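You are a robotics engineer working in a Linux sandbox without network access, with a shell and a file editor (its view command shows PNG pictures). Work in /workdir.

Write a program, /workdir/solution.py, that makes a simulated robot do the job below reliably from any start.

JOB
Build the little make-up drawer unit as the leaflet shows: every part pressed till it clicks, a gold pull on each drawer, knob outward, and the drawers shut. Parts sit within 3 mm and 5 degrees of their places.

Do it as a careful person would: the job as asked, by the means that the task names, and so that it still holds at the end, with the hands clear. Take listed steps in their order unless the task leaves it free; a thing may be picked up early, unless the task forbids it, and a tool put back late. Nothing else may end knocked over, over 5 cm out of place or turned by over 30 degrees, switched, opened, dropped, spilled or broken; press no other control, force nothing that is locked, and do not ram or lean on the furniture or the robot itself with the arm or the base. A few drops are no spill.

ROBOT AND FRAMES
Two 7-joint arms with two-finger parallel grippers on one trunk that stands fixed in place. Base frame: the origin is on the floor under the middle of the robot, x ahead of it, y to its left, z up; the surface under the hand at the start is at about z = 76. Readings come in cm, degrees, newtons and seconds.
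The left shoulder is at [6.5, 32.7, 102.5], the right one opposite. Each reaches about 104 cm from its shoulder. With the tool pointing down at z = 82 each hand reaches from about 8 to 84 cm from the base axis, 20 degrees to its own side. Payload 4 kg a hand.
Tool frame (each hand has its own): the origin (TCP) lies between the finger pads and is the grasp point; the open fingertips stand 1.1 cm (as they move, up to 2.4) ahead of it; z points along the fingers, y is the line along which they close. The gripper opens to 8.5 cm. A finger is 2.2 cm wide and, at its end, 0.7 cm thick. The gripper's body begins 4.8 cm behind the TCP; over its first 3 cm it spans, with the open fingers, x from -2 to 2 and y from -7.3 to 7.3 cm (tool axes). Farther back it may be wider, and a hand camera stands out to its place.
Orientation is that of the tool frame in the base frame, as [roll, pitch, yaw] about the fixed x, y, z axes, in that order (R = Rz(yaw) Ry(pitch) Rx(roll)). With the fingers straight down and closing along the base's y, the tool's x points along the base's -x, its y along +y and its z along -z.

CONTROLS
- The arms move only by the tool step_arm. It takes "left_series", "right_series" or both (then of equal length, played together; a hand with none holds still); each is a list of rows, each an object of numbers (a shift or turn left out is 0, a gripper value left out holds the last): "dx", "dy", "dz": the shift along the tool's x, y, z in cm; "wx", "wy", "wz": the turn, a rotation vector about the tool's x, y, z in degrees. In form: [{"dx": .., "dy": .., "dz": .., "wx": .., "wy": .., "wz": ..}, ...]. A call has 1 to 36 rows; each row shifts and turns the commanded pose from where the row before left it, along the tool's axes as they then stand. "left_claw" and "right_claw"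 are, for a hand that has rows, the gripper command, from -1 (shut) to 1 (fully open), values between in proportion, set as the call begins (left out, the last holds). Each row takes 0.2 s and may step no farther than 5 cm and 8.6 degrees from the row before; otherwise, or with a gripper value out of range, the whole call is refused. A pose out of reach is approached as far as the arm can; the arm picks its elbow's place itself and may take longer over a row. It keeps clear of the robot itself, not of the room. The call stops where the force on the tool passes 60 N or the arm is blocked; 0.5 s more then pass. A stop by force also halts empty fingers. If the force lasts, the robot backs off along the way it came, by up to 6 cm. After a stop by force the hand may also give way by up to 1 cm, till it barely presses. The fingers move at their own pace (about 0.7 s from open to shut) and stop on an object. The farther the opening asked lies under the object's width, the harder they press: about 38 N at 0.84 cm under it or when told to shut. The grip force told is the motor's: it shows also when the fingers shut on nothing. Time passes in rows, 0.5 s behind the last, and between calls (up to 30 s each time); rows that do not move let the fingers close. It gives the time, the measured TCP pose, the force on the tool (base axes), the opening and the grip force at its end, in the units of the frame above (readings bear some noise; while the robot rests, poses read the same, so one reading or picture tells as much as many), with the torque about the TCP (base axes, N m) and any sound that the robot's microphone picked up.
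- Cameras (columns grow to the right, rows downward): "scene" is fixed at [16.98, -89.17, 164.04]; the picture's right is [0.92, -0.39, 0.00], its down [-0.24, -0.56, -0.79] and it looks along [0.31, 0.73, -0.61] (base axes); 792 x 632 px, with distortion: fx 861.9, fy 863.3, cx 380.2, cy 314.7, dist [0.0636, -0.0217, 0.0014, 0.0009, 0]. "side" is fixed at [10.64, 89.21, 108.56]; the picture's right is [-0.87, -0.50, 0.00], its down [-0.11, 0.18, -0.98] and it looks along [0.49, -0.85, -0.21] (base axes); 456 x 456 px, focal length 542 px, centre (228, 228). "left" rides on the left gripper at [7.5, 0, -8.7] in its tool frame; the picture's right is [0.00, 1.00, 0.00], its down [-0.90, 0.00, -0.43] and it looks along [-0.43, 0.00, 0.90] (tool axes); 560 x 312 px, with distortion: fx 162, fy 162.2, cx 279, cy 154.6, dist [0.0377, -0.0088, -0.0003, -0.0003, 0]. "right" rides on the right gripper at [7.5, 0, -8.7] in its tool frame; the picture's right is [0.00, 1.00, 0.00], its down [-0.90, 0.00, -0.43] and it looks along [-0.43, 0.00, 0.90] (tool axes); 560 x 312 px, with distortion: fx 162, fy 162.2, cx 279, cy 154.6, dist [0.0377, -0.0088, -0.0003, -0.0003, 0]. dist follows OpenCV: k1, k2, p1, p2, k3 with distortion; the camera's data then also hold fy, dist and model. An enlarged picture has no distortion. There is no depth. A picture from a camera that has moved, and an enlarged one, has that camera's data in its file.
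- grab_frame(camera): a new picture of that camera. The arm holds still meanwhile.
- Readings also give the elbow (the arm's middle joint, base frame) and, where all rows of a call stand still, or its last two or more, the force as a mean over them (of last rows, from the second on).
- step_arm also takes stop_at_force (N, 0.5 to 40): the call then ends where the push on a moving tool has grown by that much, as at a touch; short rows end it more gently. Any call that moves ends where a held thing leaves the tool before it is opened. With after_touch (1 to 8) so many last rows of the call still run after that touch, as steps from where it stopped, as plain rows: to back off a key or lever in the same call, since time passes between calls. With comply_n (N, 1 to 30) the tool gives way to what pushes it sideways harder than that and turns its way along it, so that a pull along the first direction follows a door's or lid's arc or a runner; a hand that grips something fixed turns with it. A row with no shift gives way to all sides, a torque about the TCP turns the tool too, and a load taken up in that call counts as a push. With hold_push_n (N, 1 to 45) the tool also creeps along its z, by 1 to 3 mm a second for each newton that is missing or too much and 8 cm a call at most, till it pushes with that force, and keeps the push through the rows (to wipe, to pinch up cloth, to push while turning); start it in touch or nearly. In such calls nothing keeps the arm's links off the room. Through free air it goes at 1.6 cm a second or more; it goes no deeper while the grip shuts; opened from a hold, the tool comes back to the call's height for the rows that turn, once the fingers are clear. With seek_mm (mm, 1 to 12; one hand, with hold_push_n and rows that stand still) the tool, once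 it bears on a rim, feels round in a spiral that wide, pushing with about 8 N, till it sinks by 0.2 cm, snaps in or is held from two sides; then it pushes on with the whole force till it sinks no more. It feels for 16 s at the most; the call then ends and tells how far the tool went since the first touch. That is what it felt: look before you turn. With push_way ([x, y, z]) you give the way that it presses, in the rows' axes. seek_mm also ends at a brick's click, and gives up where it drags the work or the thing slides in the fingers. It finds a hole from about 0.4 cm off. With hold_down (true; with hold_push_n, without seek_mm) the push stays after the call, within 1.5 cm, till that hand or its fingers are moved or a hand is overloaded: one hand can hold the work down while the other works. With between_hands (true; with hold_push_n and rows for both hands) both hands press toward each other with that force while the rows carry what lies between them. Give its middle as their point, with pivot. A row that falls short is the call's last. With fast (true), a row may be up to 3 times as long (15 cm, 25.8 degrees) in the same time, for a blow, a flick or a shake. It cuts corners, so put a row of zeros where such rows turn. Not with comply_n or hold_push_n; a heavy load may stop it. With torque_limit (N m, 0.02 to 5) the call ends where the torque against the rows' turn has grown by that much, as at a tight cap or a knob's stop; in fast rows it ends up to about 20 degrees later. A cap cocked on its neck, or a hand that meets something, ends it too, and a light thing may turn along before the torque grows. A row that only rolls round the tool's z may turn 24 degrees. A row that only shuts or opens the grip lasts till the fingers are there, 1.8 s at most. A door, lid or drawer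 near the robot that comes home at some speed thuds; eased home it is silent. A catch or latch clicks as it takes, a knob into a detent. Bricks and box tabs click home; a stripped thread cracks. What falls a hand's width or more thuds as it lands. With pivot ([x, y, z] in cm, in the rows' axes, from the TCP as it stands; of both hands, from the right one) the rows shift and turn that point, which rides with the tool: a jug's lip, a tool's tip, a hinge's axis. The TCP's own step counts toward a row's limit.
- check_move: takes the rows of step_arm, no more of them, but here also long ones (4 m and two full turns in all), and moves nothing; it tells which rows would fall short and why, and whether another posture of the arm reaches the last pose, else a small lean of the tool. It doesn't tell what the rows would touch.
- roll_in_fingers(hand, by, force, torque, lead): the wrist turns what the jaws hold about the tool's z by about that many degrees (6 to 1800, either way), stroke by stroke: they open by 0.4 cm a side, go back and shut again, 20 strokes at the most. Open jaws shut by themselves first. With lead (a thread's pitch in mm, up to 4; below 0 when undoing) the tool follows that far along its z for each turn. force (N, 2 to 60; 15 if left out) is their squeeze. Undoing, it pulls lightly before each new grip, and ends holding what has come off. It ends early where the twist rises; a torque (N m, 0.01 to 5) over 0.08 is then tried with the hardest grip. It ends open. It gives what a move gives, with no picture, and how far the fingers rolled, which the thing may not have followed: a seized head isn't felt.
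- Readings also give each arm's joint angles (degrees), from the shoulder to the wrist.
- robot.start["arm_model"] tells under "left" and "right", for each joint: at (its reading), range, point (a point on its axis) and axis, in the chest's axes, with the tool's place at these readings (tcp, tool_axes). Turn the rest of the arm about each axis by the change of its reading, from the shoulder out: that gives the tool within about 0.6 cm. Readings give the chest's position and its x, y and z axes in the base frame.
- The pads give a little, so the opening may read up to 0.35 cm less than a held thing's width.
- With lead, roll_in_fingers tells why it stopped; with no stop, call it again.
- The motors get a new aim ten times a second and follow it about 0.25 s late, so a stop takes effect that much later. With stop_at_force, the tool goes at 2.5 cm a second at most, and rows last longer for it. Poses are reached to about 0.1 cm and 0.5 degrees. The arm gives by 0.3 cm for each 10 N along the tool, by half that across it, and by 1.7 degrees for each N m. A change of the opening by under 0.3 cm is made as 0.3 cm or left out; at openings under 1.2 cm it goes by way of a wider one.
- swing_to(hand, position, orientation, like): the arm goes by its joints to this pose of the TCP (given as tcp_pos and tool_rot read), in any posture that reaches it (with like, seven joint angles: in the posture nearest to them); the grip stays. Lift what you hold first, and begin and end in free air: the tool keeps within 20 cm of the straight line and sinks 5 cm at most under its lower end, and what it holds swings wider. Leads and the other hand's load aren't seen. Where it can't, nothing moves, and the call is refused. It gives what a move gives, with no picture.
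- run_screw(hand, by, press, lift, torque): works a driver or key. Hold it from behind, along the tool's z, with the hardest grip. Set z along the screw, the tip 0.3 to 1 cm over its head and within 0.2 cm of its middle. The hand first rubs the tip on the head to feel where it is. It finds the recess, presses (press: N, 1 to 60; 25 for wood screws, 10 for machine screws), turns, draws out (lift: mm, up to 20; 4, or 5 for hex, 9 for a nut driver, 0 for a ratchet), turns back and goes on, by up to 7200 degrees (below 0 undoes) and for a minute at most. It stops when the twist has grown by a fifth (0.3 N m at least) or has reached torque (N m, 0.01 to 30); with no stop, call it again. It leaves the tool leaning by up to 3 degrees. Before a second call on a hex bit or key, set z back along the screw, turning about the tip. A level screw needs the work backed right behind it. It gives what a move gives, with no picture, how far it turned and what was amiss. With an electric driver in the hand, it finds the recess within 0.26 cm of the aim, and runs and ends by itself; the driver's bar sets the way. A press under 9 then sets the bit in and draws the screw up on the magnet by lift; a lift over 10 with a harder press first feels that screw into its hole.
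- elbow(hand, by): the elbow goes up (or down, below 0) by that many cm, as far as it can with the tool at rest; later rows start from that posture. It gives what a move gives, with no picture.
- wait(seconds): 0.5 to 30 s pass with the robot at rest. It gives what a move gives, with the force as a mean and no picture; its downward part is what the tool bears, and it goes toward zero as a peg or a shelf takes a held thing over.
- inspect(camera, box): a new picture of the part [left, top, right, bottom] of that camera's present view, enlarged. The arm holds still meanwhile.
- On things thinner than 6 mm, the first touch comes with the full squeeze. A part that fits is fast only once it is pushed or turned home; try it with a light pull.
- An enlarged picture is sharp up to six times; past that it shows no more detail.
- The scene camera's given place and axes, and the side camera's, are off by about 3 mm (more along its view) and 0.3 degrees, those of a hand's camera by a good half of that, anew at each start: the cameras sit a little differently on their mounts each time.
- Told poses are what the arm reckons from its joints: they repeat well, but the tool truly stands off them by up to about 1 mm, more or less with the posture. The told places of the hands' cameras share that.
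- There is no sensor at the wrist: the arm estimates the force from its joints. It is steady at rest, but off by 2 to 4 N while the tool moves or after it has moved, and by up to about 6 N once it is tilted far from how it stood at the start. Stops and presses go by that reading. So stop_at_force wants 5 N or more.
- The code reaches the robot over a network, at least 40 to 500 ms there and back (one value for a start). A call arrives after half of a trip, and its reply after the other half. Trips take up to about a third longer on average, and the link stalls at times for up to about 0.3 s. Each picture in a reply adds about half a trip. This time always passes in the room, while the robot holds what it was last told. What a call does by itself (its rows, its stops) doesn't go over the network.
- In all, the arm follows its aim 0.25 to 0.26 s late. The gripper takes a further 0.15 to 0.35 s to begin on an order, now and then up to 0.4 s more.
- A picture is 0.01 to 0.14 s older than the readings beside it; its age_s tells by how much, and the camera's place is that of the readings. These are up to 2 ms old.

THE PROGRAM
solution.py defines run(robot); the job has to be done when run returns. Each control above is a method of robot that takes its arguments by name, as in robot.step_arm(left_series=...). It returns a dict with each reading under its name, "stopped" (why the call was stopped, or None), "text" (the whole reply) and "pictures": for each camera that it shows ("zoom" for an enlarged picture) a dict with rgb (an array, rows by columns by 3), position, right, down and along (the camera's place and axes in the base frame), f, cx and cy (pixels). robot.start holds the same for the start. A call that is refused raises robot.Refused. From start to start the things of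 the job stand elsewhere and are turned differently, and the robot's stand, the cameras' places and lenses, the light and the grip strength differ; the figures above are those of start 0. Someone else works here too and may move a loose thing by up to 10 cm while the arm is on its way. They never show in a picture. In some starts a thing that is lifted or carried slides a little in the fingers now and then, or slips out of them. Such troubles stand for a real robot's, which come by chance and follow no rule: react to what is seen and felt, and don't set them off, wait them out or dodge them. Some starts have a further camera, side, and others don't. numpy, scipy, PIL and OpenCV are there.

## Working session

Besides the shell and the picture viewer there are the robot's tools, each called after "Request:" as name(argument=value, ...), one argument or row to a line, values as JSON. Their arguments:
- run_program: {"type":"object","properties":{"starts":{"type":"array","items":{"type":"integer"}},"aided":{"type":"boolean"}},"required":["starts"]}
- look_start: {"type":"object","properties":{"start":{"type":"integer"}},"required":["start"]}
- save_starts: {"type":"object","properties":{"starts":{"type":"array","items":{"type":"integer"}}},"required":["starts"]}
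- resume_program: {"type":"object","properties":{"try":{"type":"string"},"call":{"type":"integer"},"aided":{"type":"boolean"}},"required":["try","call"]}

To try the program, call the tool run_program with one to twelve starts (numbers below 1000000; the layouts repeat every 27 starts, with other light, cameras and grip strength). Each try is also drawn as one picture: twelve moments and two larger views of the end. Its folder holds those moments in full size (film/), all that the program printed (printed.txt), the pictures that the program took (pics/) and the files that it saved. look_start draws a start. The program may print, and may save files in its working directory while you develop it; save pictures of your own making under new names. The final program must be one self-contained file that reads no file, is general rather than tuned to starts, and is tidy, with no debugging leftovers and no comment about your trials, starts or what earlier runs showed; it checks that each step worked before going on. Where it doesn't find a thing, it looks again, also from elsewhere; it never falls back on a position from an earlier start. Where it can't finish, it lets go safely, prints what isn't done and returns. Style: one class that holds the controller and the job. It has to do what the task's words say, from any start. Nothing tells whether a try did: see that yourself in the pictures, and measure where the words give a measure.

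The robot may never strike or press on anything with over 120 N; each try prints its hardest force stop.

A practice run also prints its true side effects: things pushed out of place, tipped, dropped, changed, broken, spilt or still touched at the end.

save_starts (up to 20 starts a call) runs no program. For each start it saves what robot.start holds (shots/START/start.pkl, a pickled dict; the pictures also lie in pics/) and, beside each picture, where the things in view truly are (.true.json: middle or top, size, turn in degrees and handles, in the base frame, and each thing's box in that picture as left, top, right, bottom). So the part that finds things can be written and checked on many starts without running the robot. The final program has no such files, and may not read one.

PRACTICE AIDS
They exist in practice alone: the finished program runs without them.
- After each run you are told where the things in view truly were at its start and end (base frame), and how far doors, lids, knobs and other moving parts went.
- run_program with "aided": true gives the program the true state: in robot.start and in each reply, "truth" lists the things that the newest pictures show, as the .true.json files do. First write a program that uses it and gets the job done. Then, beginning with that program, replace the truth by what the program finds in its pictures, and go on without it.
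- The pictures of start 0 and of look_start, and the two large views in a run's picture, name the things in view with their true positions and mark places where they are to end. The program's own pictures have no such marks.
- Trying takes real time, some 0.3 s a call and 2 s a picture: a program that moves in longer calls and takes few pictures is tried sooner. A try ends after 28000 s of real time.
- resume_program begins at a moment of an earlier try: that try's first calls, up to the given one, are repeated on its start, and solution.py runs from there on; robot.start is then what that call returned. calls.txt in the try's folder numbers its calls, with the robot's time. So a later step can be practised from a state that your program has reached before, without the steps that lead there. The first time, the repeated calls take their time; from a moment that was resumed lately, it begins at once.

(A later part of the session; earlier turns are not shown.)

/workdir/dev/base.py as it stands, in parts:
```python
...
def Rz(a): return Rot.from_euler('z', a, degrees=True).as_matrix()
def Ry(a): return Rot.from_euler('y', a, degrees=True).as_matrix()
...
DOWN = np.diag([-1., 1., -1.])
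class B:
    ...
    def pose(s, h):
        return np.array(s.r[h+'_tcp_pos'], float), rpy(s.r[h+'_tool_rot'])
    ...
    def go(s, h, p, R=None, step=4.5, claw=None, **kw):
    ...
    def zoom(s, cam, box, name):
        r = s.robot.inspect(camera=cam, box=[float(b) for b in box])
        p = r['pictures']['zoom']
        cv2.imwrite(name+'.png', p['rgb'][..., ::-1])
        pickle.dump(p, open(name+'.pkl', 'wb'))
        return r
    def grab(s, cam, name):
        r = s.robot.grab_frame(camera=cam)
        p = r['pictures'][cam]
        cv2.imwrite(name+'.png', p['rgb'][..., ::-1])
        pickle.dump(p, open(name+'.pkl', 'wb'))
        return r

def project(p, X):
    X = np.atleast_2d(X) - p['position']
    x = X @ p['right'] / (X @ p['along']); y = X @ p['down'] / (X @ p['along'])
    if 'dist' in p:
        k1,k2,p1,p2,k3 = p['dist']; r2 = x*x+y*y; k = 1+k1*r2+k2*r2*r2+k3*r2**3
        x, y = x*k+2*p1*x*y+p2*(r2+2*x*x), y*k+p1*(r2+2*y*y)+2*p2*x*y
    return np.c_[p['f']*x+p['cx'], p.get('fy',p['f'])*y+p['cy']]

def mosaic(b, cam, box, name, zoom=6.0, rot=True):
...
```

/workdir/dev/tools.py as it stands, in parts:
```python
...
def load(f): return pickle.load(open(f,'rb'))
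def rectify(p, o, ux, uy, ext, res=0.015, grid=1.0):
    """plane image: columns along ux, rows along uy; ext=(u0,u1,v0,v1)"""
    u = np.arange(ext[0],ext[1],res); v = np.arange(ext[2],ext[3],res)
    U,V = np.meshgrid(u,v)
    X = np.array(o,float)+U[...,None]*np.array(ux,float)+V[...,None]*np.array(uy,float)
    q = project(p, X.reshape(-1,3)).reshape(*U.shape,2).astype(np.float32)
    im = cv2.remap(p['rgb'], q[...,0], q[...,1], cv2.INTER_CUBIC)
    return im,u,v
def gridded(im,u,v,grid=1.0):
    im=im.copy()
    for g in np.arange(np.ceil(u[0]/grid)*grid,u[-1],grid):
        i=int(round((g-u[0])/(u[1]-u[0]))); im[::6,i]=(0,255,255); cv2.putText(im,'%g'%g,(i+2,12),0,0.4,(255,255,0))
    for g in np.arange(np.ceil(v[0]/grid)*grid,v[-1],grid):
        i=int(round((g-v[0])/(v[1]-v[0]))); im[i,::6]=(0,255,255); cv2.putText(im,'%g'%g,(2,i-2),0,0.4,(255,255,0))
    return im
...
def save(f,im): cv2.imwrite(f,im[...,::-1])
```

View /workdir/view/a.png

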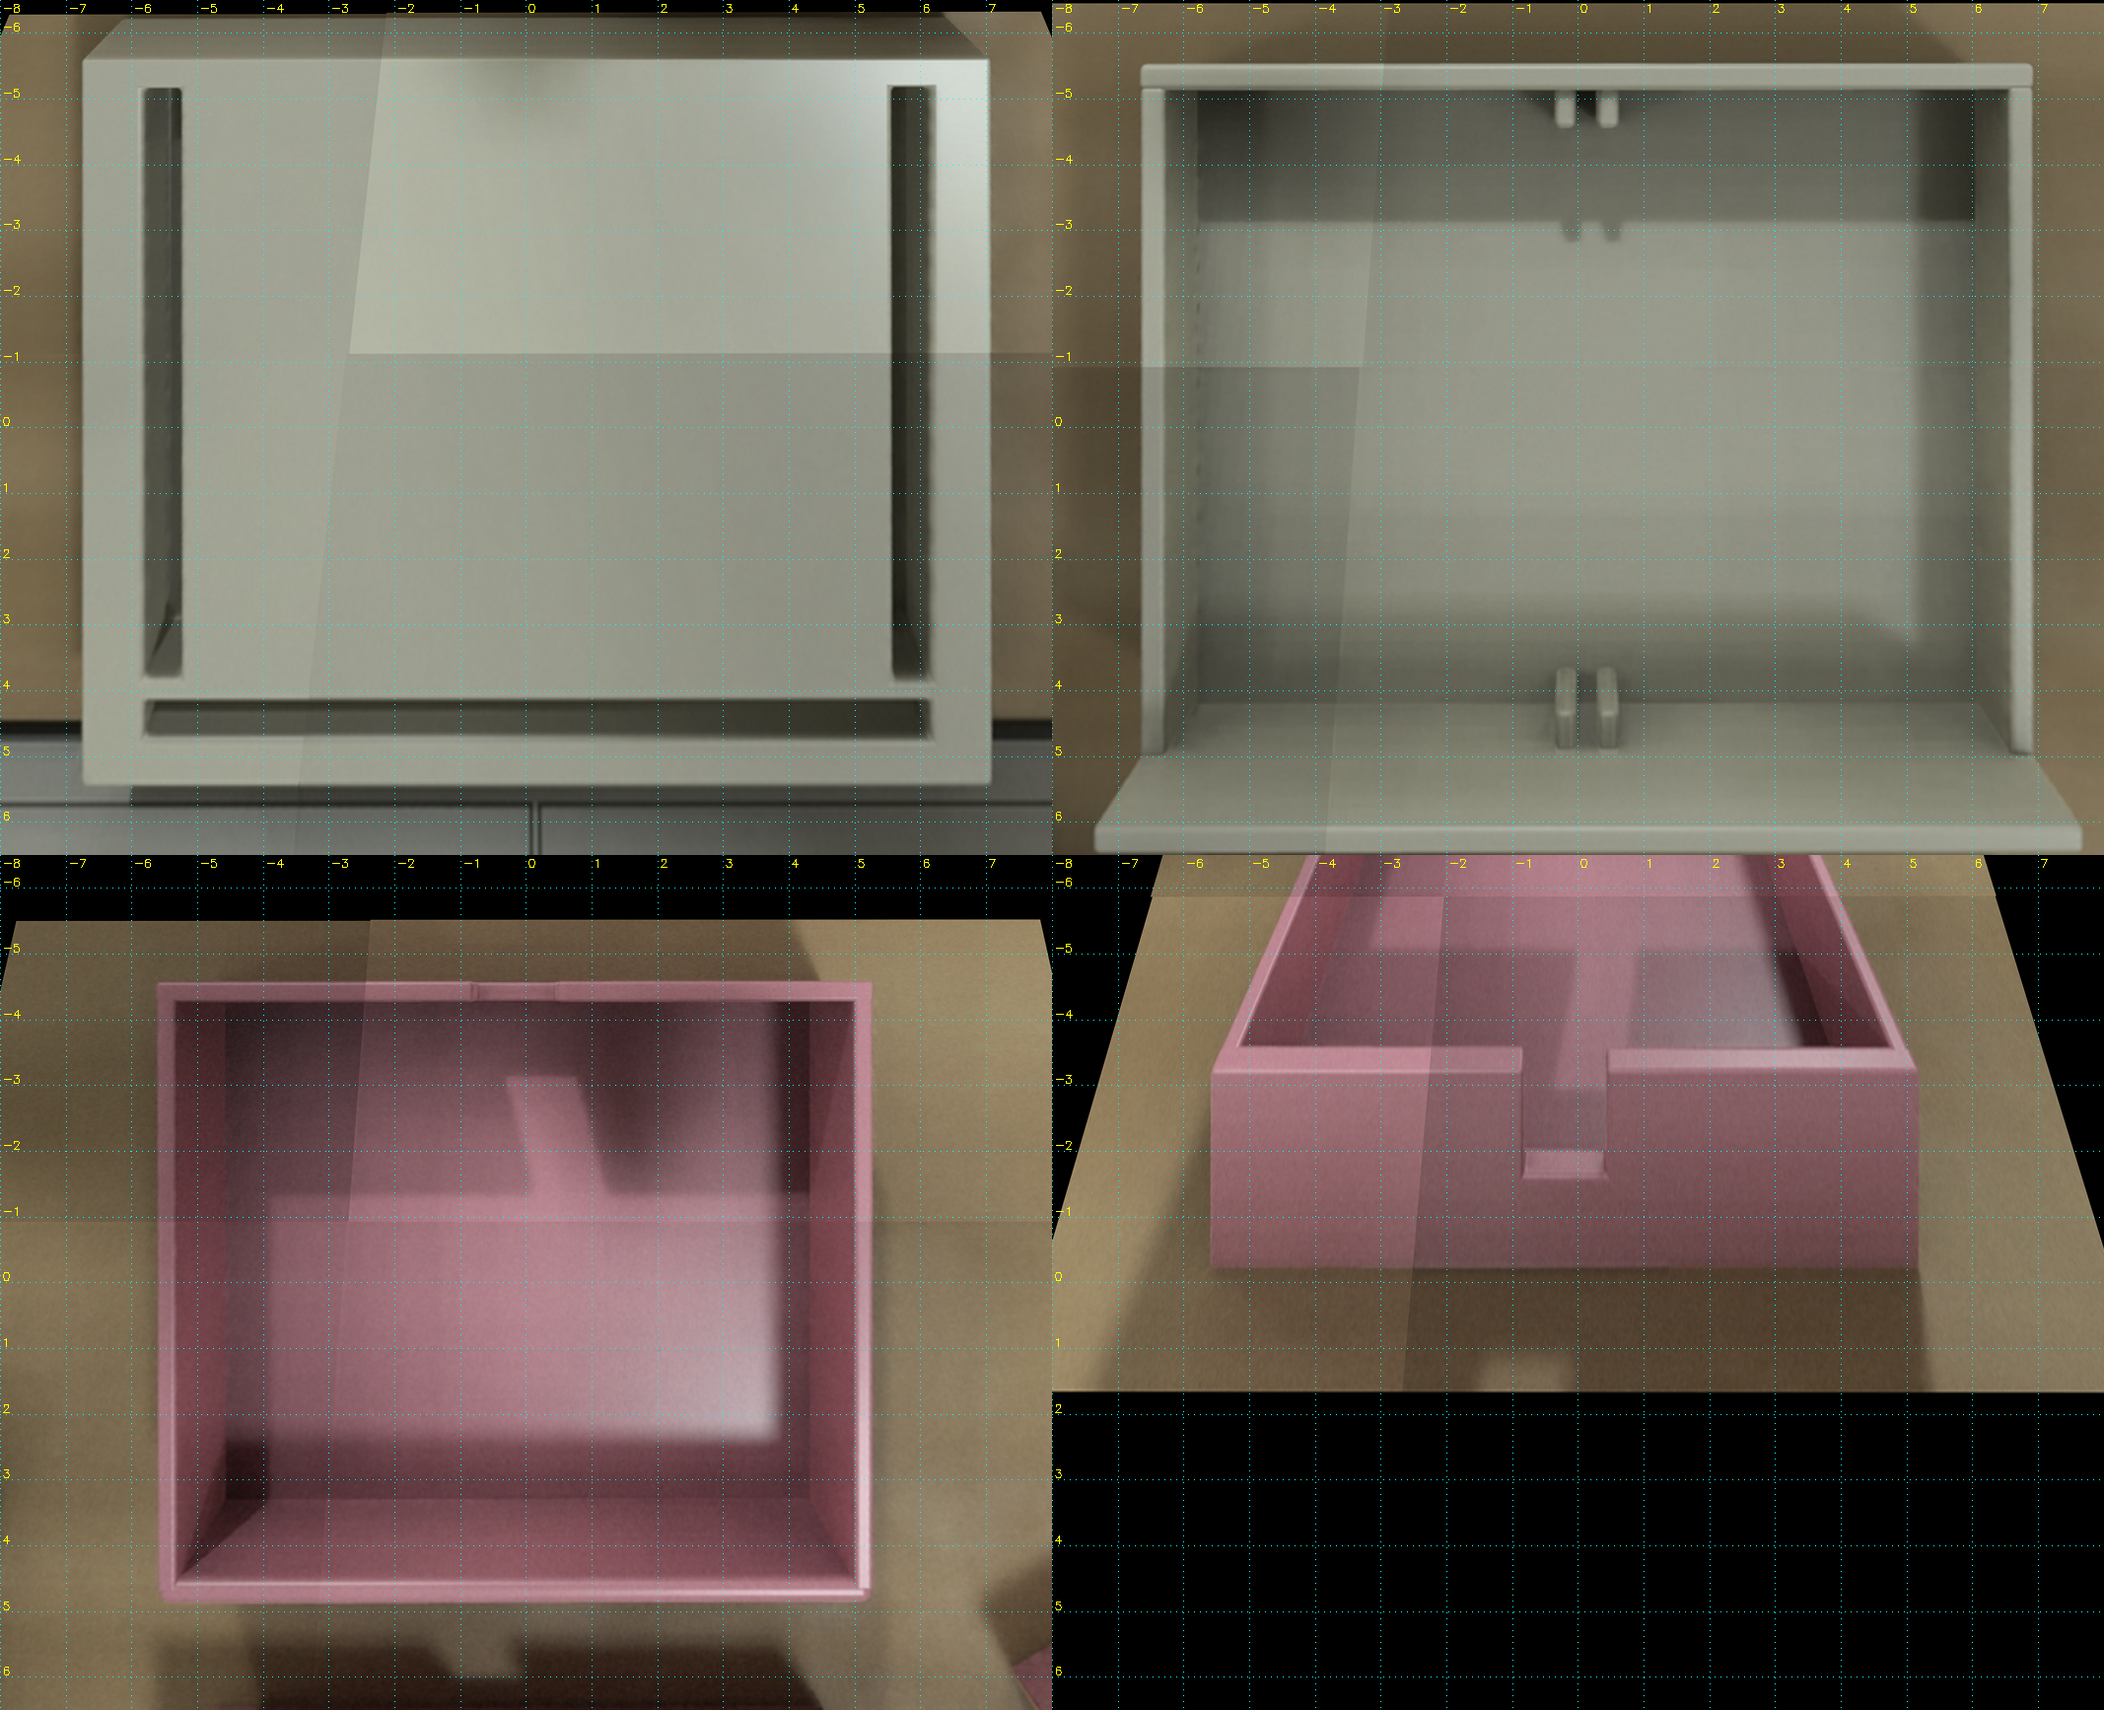

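```bash
cd /workdir; cat >> dev/base.py <<'EOF'

def brief(b, h, tag=''):
    r = b.r
    extra = [l for l in r['text'].split('\n') if not l.startswith(('time','left_','right_','chest','left joints','right joints'))]
    print(f"{tag:14s} t={r['time']} p={r[h+'_tcp_pos']} r={r[h+'_tool_rot']} F={r[h+'_ft_force']} T={r[h+'_wrist_torque']} w={r[h+'_width']} g={r[h+'_gripper_force']}", r['stopped'] or '', extra or '')
def step(b, h, rows, claw=None, **kw):
    a = {h+'_series': rows}
    if claw is not None: a[h+'_claw'] = claw
    b.r = b.robot.step_arm(**a, **kw); return b.r
def truth(b, name):
    r = b.robot.grab_frame(camera='scene')
    for t in r['truth']:
        if any(n in t['name'] for n in name): print('   ', t)
EOF
cat dev/base.py > solution.py; cat >> solution.py <<'EOF'

def run(robot):
    b = B(robot); h='right'
    b.go('left', [45,45,112])
    # start 4: side panels at (62.7,-32.4), plinth (62.6,-2)
    b.go(h,[62.7,-32.4,95],DOWN,claw=-0.4); brief(b,h,'above')
    for i in range(3):
        b.r=robot.wait(seconds=0.5); brief(b,h,'wait')
    for i in range(2):
        step(b,h,[{'dx':0}]); brief(b,h,'zero')
    for i in range(4):
        step(b,h,[{'dy':0.02}]); brief(b,h,'y+.02')
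    for i in range(4):
        step(b,h,[{'dy':-0.02}]); brief(b,h,'y-.02')
    for i in range(3):
        step(b,h,[{'wx':0.1}]); brief(b,h,'wx+.1')
    for i in range(3):
        b.go(h,[62.7,-32.4,95],DOWN); brief(b,h,'again')
    b.go(h,[62.7,-32.4,88.6],DOWN,step=2); brief(b,h,'down')
    b.go(h,[62.7,-32.4,88.6],DOWN,step=2); brief(b,h,'down')
    b.grab(h,'pre')
    step(b,h,[{'dx':0}],claw=-1); brief(b,h,'grip')
    b.go(h,[62.7,-32.4,92],DOWN,step=1); brief(b,h,'lift')
    b.go(h,[62.7,-32.4,103],DOWN); brief(b,h,'lift')
    truth(b,['side'])
    b.go(h,[62.0,3.75,103],DOWN); brief(b,h,'over')
    b.go(h,[62.0,3.75,91],DOWN); brief(b,h,'over')
    b.go(h,[62.0,3.75,91],DOWN); brief(b,h,'over')
    truth(b,['side'])
    b.grab(h,'held'); b.zoom(h,[200,20,360,200],'heldz')
    b.go(h,[62.0,3.75,88.6],DOWN,step=0.2,stop_at_force=8); brief(b,h,'insert')
    b.r=robot.wait(seconds=0.5); brief(b,h,'wait')
    b.zoom(h,[200,20,360,200],'insz')
    truth(b,['side','plinth'])
    step(b,h,[{'dx':0}]*10,hold_push_n=20,seek_mm=3); brief(b,h,'seek')
    truth(b,['side','plinth'])
    b.zoom(h,[200,20,360,200],'insz2')
    step(b,h,[{'dx':0.2}]*5,stop_at_force=15); brief(b,h,'drag')
    truth(b,['side','plinth'])
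    step(b,h,[{'dx':0}],claw=-0.4); brief(b,h,'open')
    step(b,h,[{'dz':-2}]*3); brief(b,h,'up')
    truth(b,['side','plinth'])
EOF
```

```text
(no output)
```

Request:
run_program(
  starts=[4],
  aided=true,
)

```text
start 4: the program ran to its end; ended at 58 s after 46 calls; force stops 0; side effects: none; picture: runs/006_start4/film.png
truly, at the start (base frame, cm): pink drawer middle [48.9, 5.8, 78.4], turned -20.0 degrees; pink drawer middle [62.9, 15.5, 78.4], turned -90.0 degrees; pink drawer middle [61.1, 37.0, 78.4], turned -55.0 degrees; ribbed side panel middle [62.7, -32.4, 83.0], turned -90.0 degrees; ribbed side panel middle [62.7, -37.9, 83.0], turned -90.0 degrees; plain back panel middle [64.3, -21.5, 83.0], turned -90.0 degrees; cream top tray middle [48.6, -19.5, 79.5], turned -73.0 degrees; divider middle [50.3, -35.5, 78.6], turned -90.0 degrees; gold drawer pull middle [45.6, 34.5, 77.7], turned 28.0 degrees; gold drawer pull middle [47.5, 26.9, 77.7], turned -14.0 degrees; gold drawer pull middle [64.3, 25.4, 77.7], turned -88.0 degrees; drawer kit board middle [56.5, -2.0, 77.2], turned -90.0 degrees; cream plinth middle [62.6, -2.0, 77.7], turned -90.0 degrees; drawer kit leaflet middle [79.3, -2.0, 89.3], turned -90.0 degrees; eye pencil middle [91.9, -11.8, 83.5], turned -89.0 degrees
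truly, at the end (base frame, cm): pink drawer middle [48.9, 5.8, 78.4], turned -20.0 degrees; pink drawer middle [62.9, 15.5, 78.4], turned -90.0 degrees; pink drawer middle [61.1, 37.0, 78.4], turned -55.0 degrees; ribbed side panel middle [60.9, 3.6, 83.6], turned -89.0 degrees; ribbed side panel middle [62.7, -37.9, 83.0], turned -90.0 degrees; plain back panel middle [64.3, -21.5, 83.0], turned -90.0 degrees; cream top tray middle [48.6, -19.5, 79.5], turned -73.0 degrees; divider middle [50.3, -35.5, 78.6], turned -90.0 degrees; gold drawer pull middle [45.6, 34.5, 77.7], turned 28.0 degrees; gold drawer pull middle [47.5, 26.9, 77.7], turned -14.0 degrees; gold drawer pull middle [64.3, 25.4, 77.7], turned -88.0 degrees; cream plinth middle [61.6, -2.1, 77.7], turned -89.0 degrees; drawer kit board middle [56.5, -2.0, 77.2], turned -90.0 degrees; drawer kit leaflet middle [79.3, -2.0, 89.3], turned -90.0 degrees; slim lipstick cap middle [93.6, -4.3, 82.8], turned 170.0 degrees; lipstick cap middle [93.7, -1.9, 81.6], turned 172.0 degrees
ntre': [61.9, 3.9, 84.6], 'size': [1.3, 9.0, 12.2], 'yaw': -90.0, 'tilt': 0, 'foot_top_z': [78.5, 90.7]}
    {'name': 'ribbed side panel', 'centre': [62.7, -37.9, 83.0], 'size': [1.3, 9.0, 12.2], 'yaw': -90.0, 'tilt': 1, 'foot_top_z': [76.9, 89.1]}
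    {'name': 'cream plinth', 'centre': [62.6, -2.0, 77.7], 'size': [14.0, 11.2, 1.6], 'yaw': -90.0, 'tilt': 0, 'foot_top_z': [76.9, 78.5]}
seek           t=50.7 p=[61.93, 3.6, 89.94] r=[179.5, -0.1, -179.8] F=[0.0, 2.4, -1.1] T=[-0.41, 0.05, 0.0] w=0.48 g=27.1 stopped in row 10 (right hand): it sank and bears again, or is held from two sides; the commanded pose is now the measured one ['the right tool went since the first touch: [-0.07, -0.24, -1.0]', 'heard: snap', 'stopped in row 10 (right hand): it sank and bears again, or is held from two sides; the commanded pose is now the measured one']
    {'name': 'ribbed side panel', 'centre': [61.8, 3.6, 83.6], 'size': [1.3, 9.0, 12.2], 'yaw': -90.0, 'tilt': 0, 'foot_top_z': [77.5, 89.7]}
    {'name': 'ribbed side panel', 'centre': [62.7, -37.9, 83.0], 'size': [1.3, 9.0, 12.2], 'yaw': -90.0, 'tilt': 1, 'foot_top_z': [76.9, 89.1]}
    {'name': 'cream plinth', 'centre': [62.5, -2.1, 77.7], 'size': [14.0, 11.2, 1.6], 'yaw': -90.0, 'tilt': 0, 'foot_top_z': [76.9, 78.5]}
drag           t=53.7 p=[60.98, 3.56, 89.93] r=[179.6, 0.0, -179.6] F=[1.5, 0.8, -0.6] T=[-0.22, 0.02, 0.13] w=0.53 g=27.9  
    {'name': 'ribbed side panel', 'centre': [60.9, 3.6, 83.6], 'size': [1.3, 9.0, 12.2], 'yaw': -89.0, 'tilt': 0, 'foot_top_z': [77.5, 89.7]}
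    {'name': 'ribbed side panel', 'centre': [62.7, -37.9, 83.0], 'size': [1.3, 9.0, 12.2], 'yaw': -90.0, 'tilt': 1, 'foot_top_z': [76.9, 89.1]}
    {'name': 'cream plinth', 'centre': [61.6, -2.1, 77.7], 'size': [14.0, 11.2, 1.6], 'yaw': -89.0, 'tilt': 0, 'foot_top_z': [76.9, 78.5]}
open           t=55.6 p=[60.93, 3.61, 89.92] r=[179.6, -0.1, -179.6] F=[0.0, 0.6, -1.4] T=[-0.13, 0.1, -0.03] w=2.6 g=0.1  
up             t=57.0 p=[60.96, 3.54, 95.88] r=[179.5, -0.1, -179.6] F=[-0.6, 0.4, -0.5] T=[-0.16, 0.01, -0.07] w=2.6 g=0.0  
    {'name': 'ribbed side panel', 'centre': [60.9, 3.6, 83.6], 'size': [1.3, 9.0, 12.2], 'yaw': -89.0, 'tilt': 0, 'foot_top_z': [77.5, 89.7]}
    {'name': 'ribbed side panel', 'centre': [62.7, -37.9, 83.0], 'size': [1.3, 9.0, 12.2], 'yaw': -90.0, 'tilt': 1, 'foot_top_z': [76.9, 89.1]}
    {'name': 'cream plinth', 'centre': [61.6, -2.1, 77.7], 'size': [14.0, 11.2, 1.6], 'yaw': -89.0, 'tilt': 0, 'foot_top_z': [76.9, 78.5]}
```

```bash
cd /workdir; d=$(ls -d runs/* | tail -1); echo $d; sed "s/'size': [^]]*], //; s/'foot_top_z'.*//" $d/printed.txt | head -c 6000
```

```text
runs/006_start4
above          t=4.5 p=[62.69, -32.38, 94.95] r=[-180.0, -0.2, 180.0] F=[-0.1, 0.2, -0.2] T=[-0.06, 0.06, 0.07] w=2.52 g=0.1  
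wait           t=5.8 p=[62.7, -32.4, 95.03] r=[-179.8, 0.0, 179.9] F=[-1.2, -0.7, -0.1] T=[0.08, -0.1, 0.06] w=2.52 g=0.1  
wait           t=7.2 p=[62.7, -32.4, 95.02] r=[-179.8, 0.0, 179.9] F=[-1.2, -0.7, -0.1] T=[0.07, -0.1, 0.06] w=2.52 g=0.0  
wait           t=8.6 p=[62.7, -32.4, 95.03] r=[-179.8, 0.0, 179.9] F=[-1.2, -0.7, -0.2] T=[0.07, -0.1, 0.06] w=2.52 g=0.0  
zero           t=9.6 p=[62.7, -32.4, 95.03] r=[-179.8, 0.0, 179.9] F=[-1.3, -0.7, -0.2] T=[0.07, -0.11, 0.06] w=2.52 g=0.0  
zero           t=10.7 p=[62.7, -32.4, 95.03] r=[-179.8, 0.0, 179.9] F=[-1.3, -0.7, -0.2] T=[0.07, -0.11, 0.06] w=2.52 g=0.1  
y+.02          t=11.8 p=[62.7, -32.4, 95.03] r=[-179.8, 0.0, 179.9] F=[-1.3, -0.7, 0.0] T=[0.07, -0.11, 0.06] w=2.52 g=0.1  
y+.02          t=12.9 p=[62.74, -32.31, 95.06] r=[-179.8, 0.0, 179.9] F=[-2.2, -0.1, -0.2] T=[-0.04, -0.23, 0.06] w=2.52 g=0.0  
y+.02          t=13.9 p=[62.75, -32.32, 95.05] r=[-179.8, 0.0, 179.9] F=[-2.2, -0.2, -0.1] T=[-0.04, -0.24, 0.06] w=2.52 g=0.0  
y+.02          t=14.9 p=[62.75, -32.32, 95.06] r=[-179.8, 0.0, 179.9] F=[-2.2, -0.2, -0.1] T=[-0.04, -0.24, 0.06] w=2.52 g=0.0  
y-.02          t=16.0 p=[62.75, -32.32, 95.06] r=[-179.8, 0.0, 179.9] F=[-2.2, -0.1, -0.1] T=[-0.04, -0.23, 0.06] w=2.52 g=0.1  
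y-.02          t=17.0 p=[62.74, -32.32, 95.06] r=[-179.8, 0.0, 179.9] F=[-2.3, -0.1, 0.0] T=[-0.05, -0.25, 0.06] w=2.52 g=0.1  
y-.02          t=18.0 p=[62.75, -32.32, 95.06] r=[-179.8, 0.0, 179.9] F=[-2.1, 0.0, -0.1] T=[-0.06, -0.22, 0.06] w=2.52 g=0.0  
y-.02          t=19.1 p=[62.7, -32.42, 95.03] r=[-179.9, 0.0, 179.9] F=[-2.2, 0.1, -1.4] T=[-0.07, -0.19, 0.08] w=2.52 g=0.1  
wx+.1          t=20.1 p=[62.69, -32.4, 95.04] r=[-179.8, 0.0, 179.9] F=[-2.2, 0.0, -1.4] T=[-0.07, -0.19, 0.08] w=2.52 g=0.0  
wx+.1          t=21.1 p=[62.69, -32.4, 95.03] r=[-179.8, 0.0, 179.9] F=[-2.2, 0.0, -1.4] T=[-0.06, -0.19, 0.07] w=2.52 g=0.0  
wx+.1          t=22.1 p=[62.69, -32.4, 95.04] r=[-179.8, 0.0, 179.9] F=[-2.1, 0.0, -1.4] T=[-0.06, -0.17, 0.08] w=2.52 g=0.1  
again          t=23.1 p=[62.69, -32.4, 94.94] r=[-179.8, 0.0, 179.9] F=[-1.9, 0.7, -1.3] T=[-0.14, -0.17, 0.09] w=2.52 g=0.0  
again          t=24.1 p=[62.7, -32.4, 95.04] r=[-179.9, 0.0, 179.9] F=[-1.7, 0.0, -1.0] T=[-0.02, -0.18, 0.1] w=2.52 g=0.0  
again          t=25.1 p=[62.71, -32.38, 94.97] r=[179.7, 0.3, -179.6] F=[-2.9, 0.1, -0.5] T=[-0.03, -0.38, 0.07] w=2.52 g=0.1  
down           t=26.7 p=[62.61, -32.41, 88.59] r=[-179.8, -0.1, -180.0] F=[-1.4, 0.6, -0.4] T=[-0.24, -0.17, 0.0] w=2.52 g=0.2  
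down           t=27.7 p=[62.8, -32.4, 88.63] r=[-179.8, 0.0, -180.0] F=[-0.6, 0.3, -0.6] T=[-0.21, -0.02, -0.06] w=2.52 g=0.0  
grip           t=29.6 p=[62.79, -32.42, 88.62] r=[-179.7, 0.0, -180.0] F=[-0.4, 0.0, -0.7] T=[-0.27, 0.0, -0.06] w=0.48 g=27.5  
lift           t=31.2 p=[62.72, -32.39, 92.11] r=[179.5, 0.0, 179.9] F=[-0.3, -0.1, -1.4] T=[-0.23, 0.06, -0.06] w=0.48 g=27.3  
lift           t=32.7 p=[62.73, -32.4, 102.92] r=[179.9, -0.2, 180.0] F=[-0.8, 1.5, -1.3] T=[-0.28, -0.08, -0.01] w=0.48 g=27.8  
    {'name': 'ribbed side panel', 'centre': [62.7, -32.4, 97.0], 'yaw': -90.0, 'tilt': 0, 
    {'name': 'ribbed side panel', 'centre': [62.7, -37.9, 83.0], 'yaw': -90.0, 'tilt': 1, 
over           t=36.2 p=[61.97, 2.89, 102.85] r=[-179.8, 0.1, 179.9] F=[-0.5, -1.5, -0.9] T=[0.26, -0.03, 0.07] w=0.48 g=27.4  ['right hand out of reach, approached as far as the arm can: row 9 (row 9: joint 4 at its end (1 is at the shoulder); short by 0.9 cm and 0.0 degrees)']
over           t=38.0 p=[62.09, 3.62, 91.04] r=[-179.8, 0.1, 179.8] F=[-1.0, 1.0, 0.0] T=[-0.24, -0.1, 0.07] w=0.48 g=27.9  
over           t=39.1 p=[61.91, 3.92, 90.97] r=[179.7, -0.1, -179.7] F=[0.0, -0.5, -1.3] T=[-0.01, 0.06, 0.08] w=0.48 g=27.2  
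    {'name': 'ribbed side panel', 'centre': [61.8, 3.9, 84.6], 'yaw': -90.0, 'tilt': 0, 
    {'name': 'ribbed side panel', 'centre': [62.7, -37.9, 83.0], 'yaw': -90.0, 'tilt': 1, 
insert         t=42.3 p=[61.96, 3.88, 90.95] r=[179.8, -0.2, -179.7] F=[0.0, -0.5, 0.5] T=[-0.02, 0.18, 0.09] w=0.48 g=27.7 stopped in row 5 (right hand): the force on the tool changed by as much as was asked; the commanded pose now lies on the row's line, as far along as the tool got ["stopped in row 5 (right hand): the force on the tool changed by as much as was asked; the commanded pose now lies on the row's line, as far along as the tool got"]
wait           t=43.6 p=[61.98, 3.86, 90.93] r=[179.8, -0.2, -179.7] F=[0.2, -0.5, 0.6] T=[-0.03, 0.18, 0.09] w=0.48 g=27.5  
    {'name': 'ribbed side panel', 'centre': [61.9, 3.9, 84.6], 'yaw': -90.0, 'tilt': 0, 
    {'name': 'ribbed side panel', 'centre': [62.7, -37.9, 83.0], 'yaw': -90.0, 'tilt': 1, 
    {'name': 'cream plinth', 'centre': [62.6, -2.0, 77.7], 'yaw': -90.0, 'tilt': 0, 
seek           t=50.7 p=[61.93, 3.6, 89.94] r=[179.5, -0.1, -179.8] F=[0.0, 2.4, -1.1] T=[-0.41, 0.05, 0.0] w=0.48 g=27.1 stopped in row 10 (right hand): it sank and bears again, or is held from two sides; the commanded pose is now the measured one ['the right tool went since the first touch: [-0.07, -0.24, -1.0]', 'heard: snap', 'stopped in row 10 (right hand): it sank and bears again, or is held from two sides; the commanded pose is now the measured one']
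    {'name': 'ribbed side panel', 'centre': [61.8, 3.6, 83.6], 'yaw': -90.0, 'tilt': 0, 
    {'name': 'ribbed side panel', 'centre': [62.7, -37.9, 83.0], 'yaw': -90.0, 'tilt': 1, 
    {'name': 'cream plinth', 'centre': [62.5, -2.1, 77.7], 'yaw': -90.0, 'tilt': 0, 
drag           t=53.7 p=[60.98, 3.56, 89.93] r=[179.6, 0.0, -179.6] F=[1.5, 0.8, -0.6] T=[-0.22, 0.02, 0.13] w=0.53 g=27.9  
    {'name': 'ribbed side panel', 'centre': [60.9, 3.6, 83.6], 'yaw': -89.0, 'tilt': 0, 
    {'name': 'ribbed side panel', 'centre': [62.7, -37.9, 83.0], 'yaw': -90.0, 'tilt': 1, 
    {'name': 'cream plinth', 'centre': [61.6, -2.1,
```

```bash
cd /workdir; cat dev/base.py > solution.py; cat >> solution.py <<'EOF'

def run(robot):
    b = B(robot)
    b.go('right',[50,-20,98],DOWN)
    b.go('left', [50,28,104], Rz(-90)@DOWN@Ry(-65))
    robot.wait(seconds=1)
    for name,R,cl in (('g_side',DOWN,1),('g_front',Rz(90)@DOWN,1),('g_front2',Rz(90)@DOWN,-0.4),('g_front3',Rz(90)@DOWN,-1),('g_back',Rz(-90)@DOWN,0.2)):
        b.go('right',[50,-20,98],R,claw=cl); b.r=robot.wait(seconds=1); brief(b,'right',name)
        pickle.dump(b.pose('right'),open(name+'_pose.pkl','wb'))
        P=b.grab('left',name+'_full')['pictures']['left']
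        u=project(P,np.array([50,-20,110.]))[0]
        mosaic(b,'left',[u[0]-45,u[1]-52,u[0]+45,u[1]+52],name,zoom=5.5)
        b.grab('right',name+'_own')
EOF
```

```text
(no output)
```

Request:
run_program(
  starts=[4],
)

```text
start 4: the program ran to its end; ended at 38 s after 33 calls; force stops 0; side effects: none; picture: runs/007_start4/film.png
truly, at the start (base frame, cm): pink drawer middle [48.9, 5.8, 78.4], turned -20.0 degrees; pink drawer middle [62.9, 15.5, 78.4], turned -90.0 degrees; pink drawer middle [61.1, 37.0, 78.4], turned -55.0 degrees; ribbed side panel middle [62.7, -32.4, 83.0], turned -90.0 degrees; ribbed side panel middle [62.7, -37.9, 83.0], turned -90.0 degrees; plain back panel middle [64.3, -21.5, 83.0], turned -90.0 degrees; cream top tray middle [48.6, -19.5, 79.5], turned -73.0 degrees; divider middle [50.3, -35.5, 78.6], turned -90.0 degrees; gold drawer pull middle [45.6, 34.5, 77.7], turned 28.0 degrees; gold drawer pull middle [47.5, 26.9, 77.7], turned -14.0 degrees; gold drawer pull middle [64.3, 25.4, 77.7], turned -88.0 degrees; drawer kit board middle [56.5, -2.0, 77.2], turned -90.0 degrees; cream plinth middle [62.6, -2.0, 77.7], turned -90.0 degrees; drawer kit leaflet middle [79.3, -2.0, 89.3], turned -90.0 degrees; eye pencil middle [91.9, -11.8, 83.5], turned -89.0 degrees
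truly, at the end (base frame, cm): pink drawer middle [48.9, 5.8, 78.4], turned -20.0 degrees; pink drawer middle [62.9, 15.5, 78.4], turned -90.0 degrees; pink drawer middle [61.1, 37.0, 78.4], turned -55.0 degrees; ribbed side panel middle [62.7, -32.4, 83.0], turned -90.0 degrees; ribbed side panel middle [62.7, -37.9, 83.0], turned -90.0 degrees; plain back panel middle [64.3, -21.5, 83.0], turned -90.0 degrees; cream top tray middle [48.6, -19.5, 79.5], turned -73.0 degrees; divider middle [50.3, -35.5, 78.6], turned -90.0 degrees; gold drawer pull middle [45.6, 34.5, 77.7], turned 28.0 degrees; gold drawer pull middle [47.5, 26.9, 77.7], turned -14.0 degrees; gold drawer pull middle [64.3, 25.4, 77.7], turned -88.0 degrees; drawer kit board middle [56.5, -2.0, 77.2], turned -90.0 degrees; cream plinth middle [62.6, -2.0, 77.7], turned -90.0 degrees; drawer kit leaflet middle [79.3, -2.0, 89.3], turned -90.0 degrees
g_side         t=9.5 p=[50.01, -20.0, 98.02] r=[180.0, 0.0, -180.0] F=[-0.4, 0.4, -0.4] T=[-0.08, -0.12, 0.05] w=8.52 g=0.0  
g_front        t=16.7 p=[49.79, -19.89, 97.95] r=[-180.0, 0.0, -106.7] F=[-0.8, 0.1, -0.1] T=[-0.13, -0.1, 0.0] w=8.52 g=0.1  
g_front2       t=22.0 p=[49.72, -19.92, 97.95] r=[-179.7, 0.0, -106.7] F=[-2.3, -0.2, -0.6] T=[-0.13, -0.24, -0.03] w=2.52 g=0.1  
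g_front3       t=27.3 p=[49.64, -19.83, 97.83] r=[-179.7, 0.0, -106.7] F=[-2.0, -0.2, -0.6] T=[-0.15, -0.23, -0.01] w=0.0 g=23.0  
g_back         t=36.0 p=[50.02, -20.08, 98.09] r=[179.8, -0.1, 90.1] F=[-1.1, 1.1, 0.7] T=[-0.18, -0.11, -0.03] w=5.12 g=0.0
```

```bash
cd /workdir; d=$(ls -d runs/* | tail -1); echo $d; cat $d/printed.txt; cat > /tmp/m.py <<EOF
import sys; sys.path.insert(0,'/workdir/dev')
from tools import *
o=[]
for n in ('g_side','g_front','g_front2','g_front3','g_back'):
    p=load('$d/'+n+'.pkl'); t,R=load('$d/'+n+'_pose.pkl')
    im,u,v=rectify(p,t,R[:,0] if n=='g_side' else R[:,1],R[:,2],(-13,13,-27,4),res=0.04)
    im=(255*(im/255.)**0.55).astype(np.uint8)
    o.append(gridded(im,u,v,2))
o.append(o[0]*0)
save('view/a.png',np.vstack([np.hstack(o[:3]),np.hstack(o[3:])]))
EOF
python3 /tmp/m.py
```

```text
runs/007_start4
g_side         t=9.5 p=[50.01, -20.0, 98.02] r=[180.0, 0.0, -180.0] F=[-0.4, 0.4, -0.4] T=[-0.08, -0.12, 0.05] w=8.52 g=0.0  
g_front        t=16.7 p=[49.79, -19.89, 97.95] r=[-180.0, 0.0, -106.7] F=[-0.8, 0.1, -0.1] T=[-0.13, -0.1, 0.0] w=8.52 g=0.1  
g_front2       t=22.0 p=[49.72, -19.92, 97.95] r=[-179.7, 0.0, -106.7] F=[-2.3, -0.2, -0.6] T=[-0.13, -0.24, -0.03] w=2.52 g=0.1  
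g_front3       t=27.3 p=[49.64, -19.83, 97.83] r=[-179.7, 0.0, -106.7] F=[-2.0, -0.2, -0.6] T=[-0.15, -0.23, -0.01] w=0.0 g=23.0  
g_back         t=36.0 p=[50.02, -20.08, 98.09] r=[179.8, -0.1, 90.1] F=[-1.1, 1.1, 0.7] T=[-0.18, -0.11, -0.03] w=5.12 g=0.0  
```

View /workdir/view/a.png

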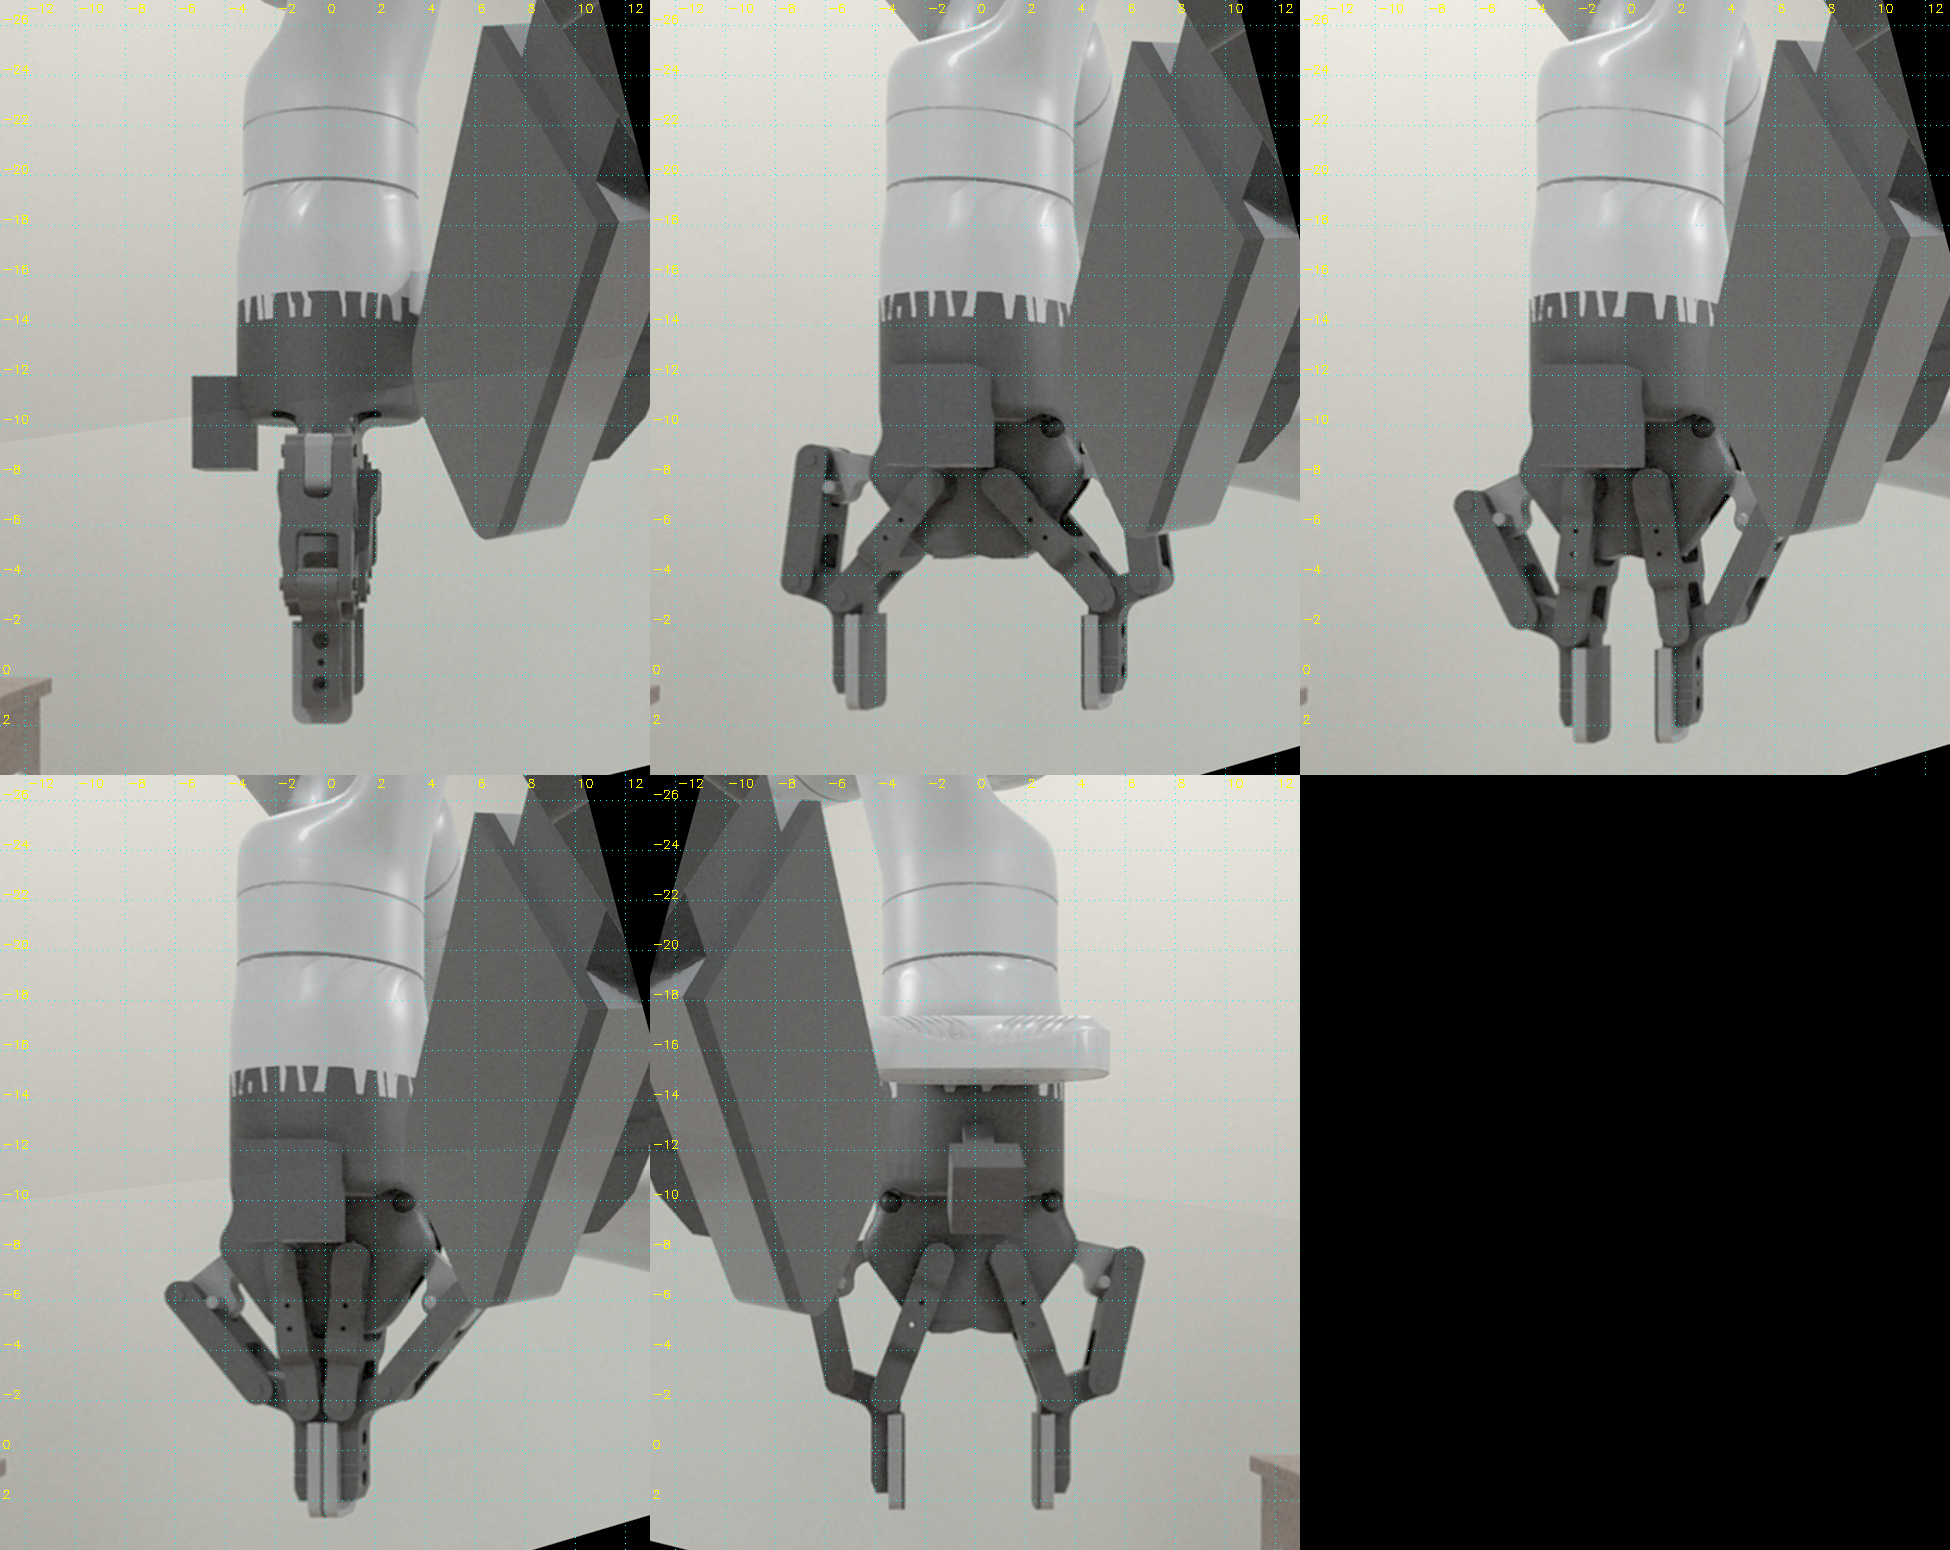

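```bash
cd /workdir; cat > /tmp/m.py <<'EOF'
import sys; sys.path.insert(0,'/workdir/dev')
from tools import *
def fix(p,d): p=dict(p); p['position']=p['position']+np.array(d); return p
p=load('runs/004_start0/pulls.pkl'); o=[]
for c,yaw in (([50.3,40,78.5],37),([54.5,39,78.5],76)):
    R=Rz(yaw+90); o.append(gridded(*rectify(fix(p,[-.15,.18,0]),c,R[:,1],R[:,0],(-2,2,-2,2),res=0.008),0.5))
p=load('runs/005_start0/pulls2.pkl')
R=Rz(76+90); o.append(gridded(*rectify(fix(p,[-.15,.18,0]),np.array([54.5,39,77.7])+1.1*R[:,0],R[:,1],-R[:,2],(-2,2,-2,2),res=0.008),0.5))
p=load('runs/005_start0/pull1.pkl'); o.append(cv2.resize(p['rgb'][::-1,::-1][:,:],(500,500*p['rgb'].shape[0]//p['rgb'].shape[1]))); o[-1]=np.vstack([o[-1],np.zeros((500,500,3),np.uint8)])[:500]
top=np.hstack(o)
p=load('runs/005_start0/sides_front.pkl'); a=gridded(*rectify(fix(p,[0,-.1,.23]),[63.2,-25.15,76.9],[0,1,0],[0,0,-1],(-5,5,-13,1),res=0.02),1)
p=load('runs/005_start0/tray_front.pkl'); b=gridded(*rectify(fix(p,[0,-.1,.23]),[50.5,-11.5,76.9],[0,1,0],[0,0,-1],(-7.5,7.5,-13,1),res=0.02),1)
p=load('runs/005_start0/tray_side.pkl'); c=gridded(*rectify(p,[56.1,-4.5,76.9],[1,0,0],[0,0,-1],(-7.5,7.5,-13,1),res=0.02),1)
save('view/a.png',np.vstack([top,np.hstack([a,b,c])]))
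EOF
python3 /tmp/m.py
```

```text
(no output)
```

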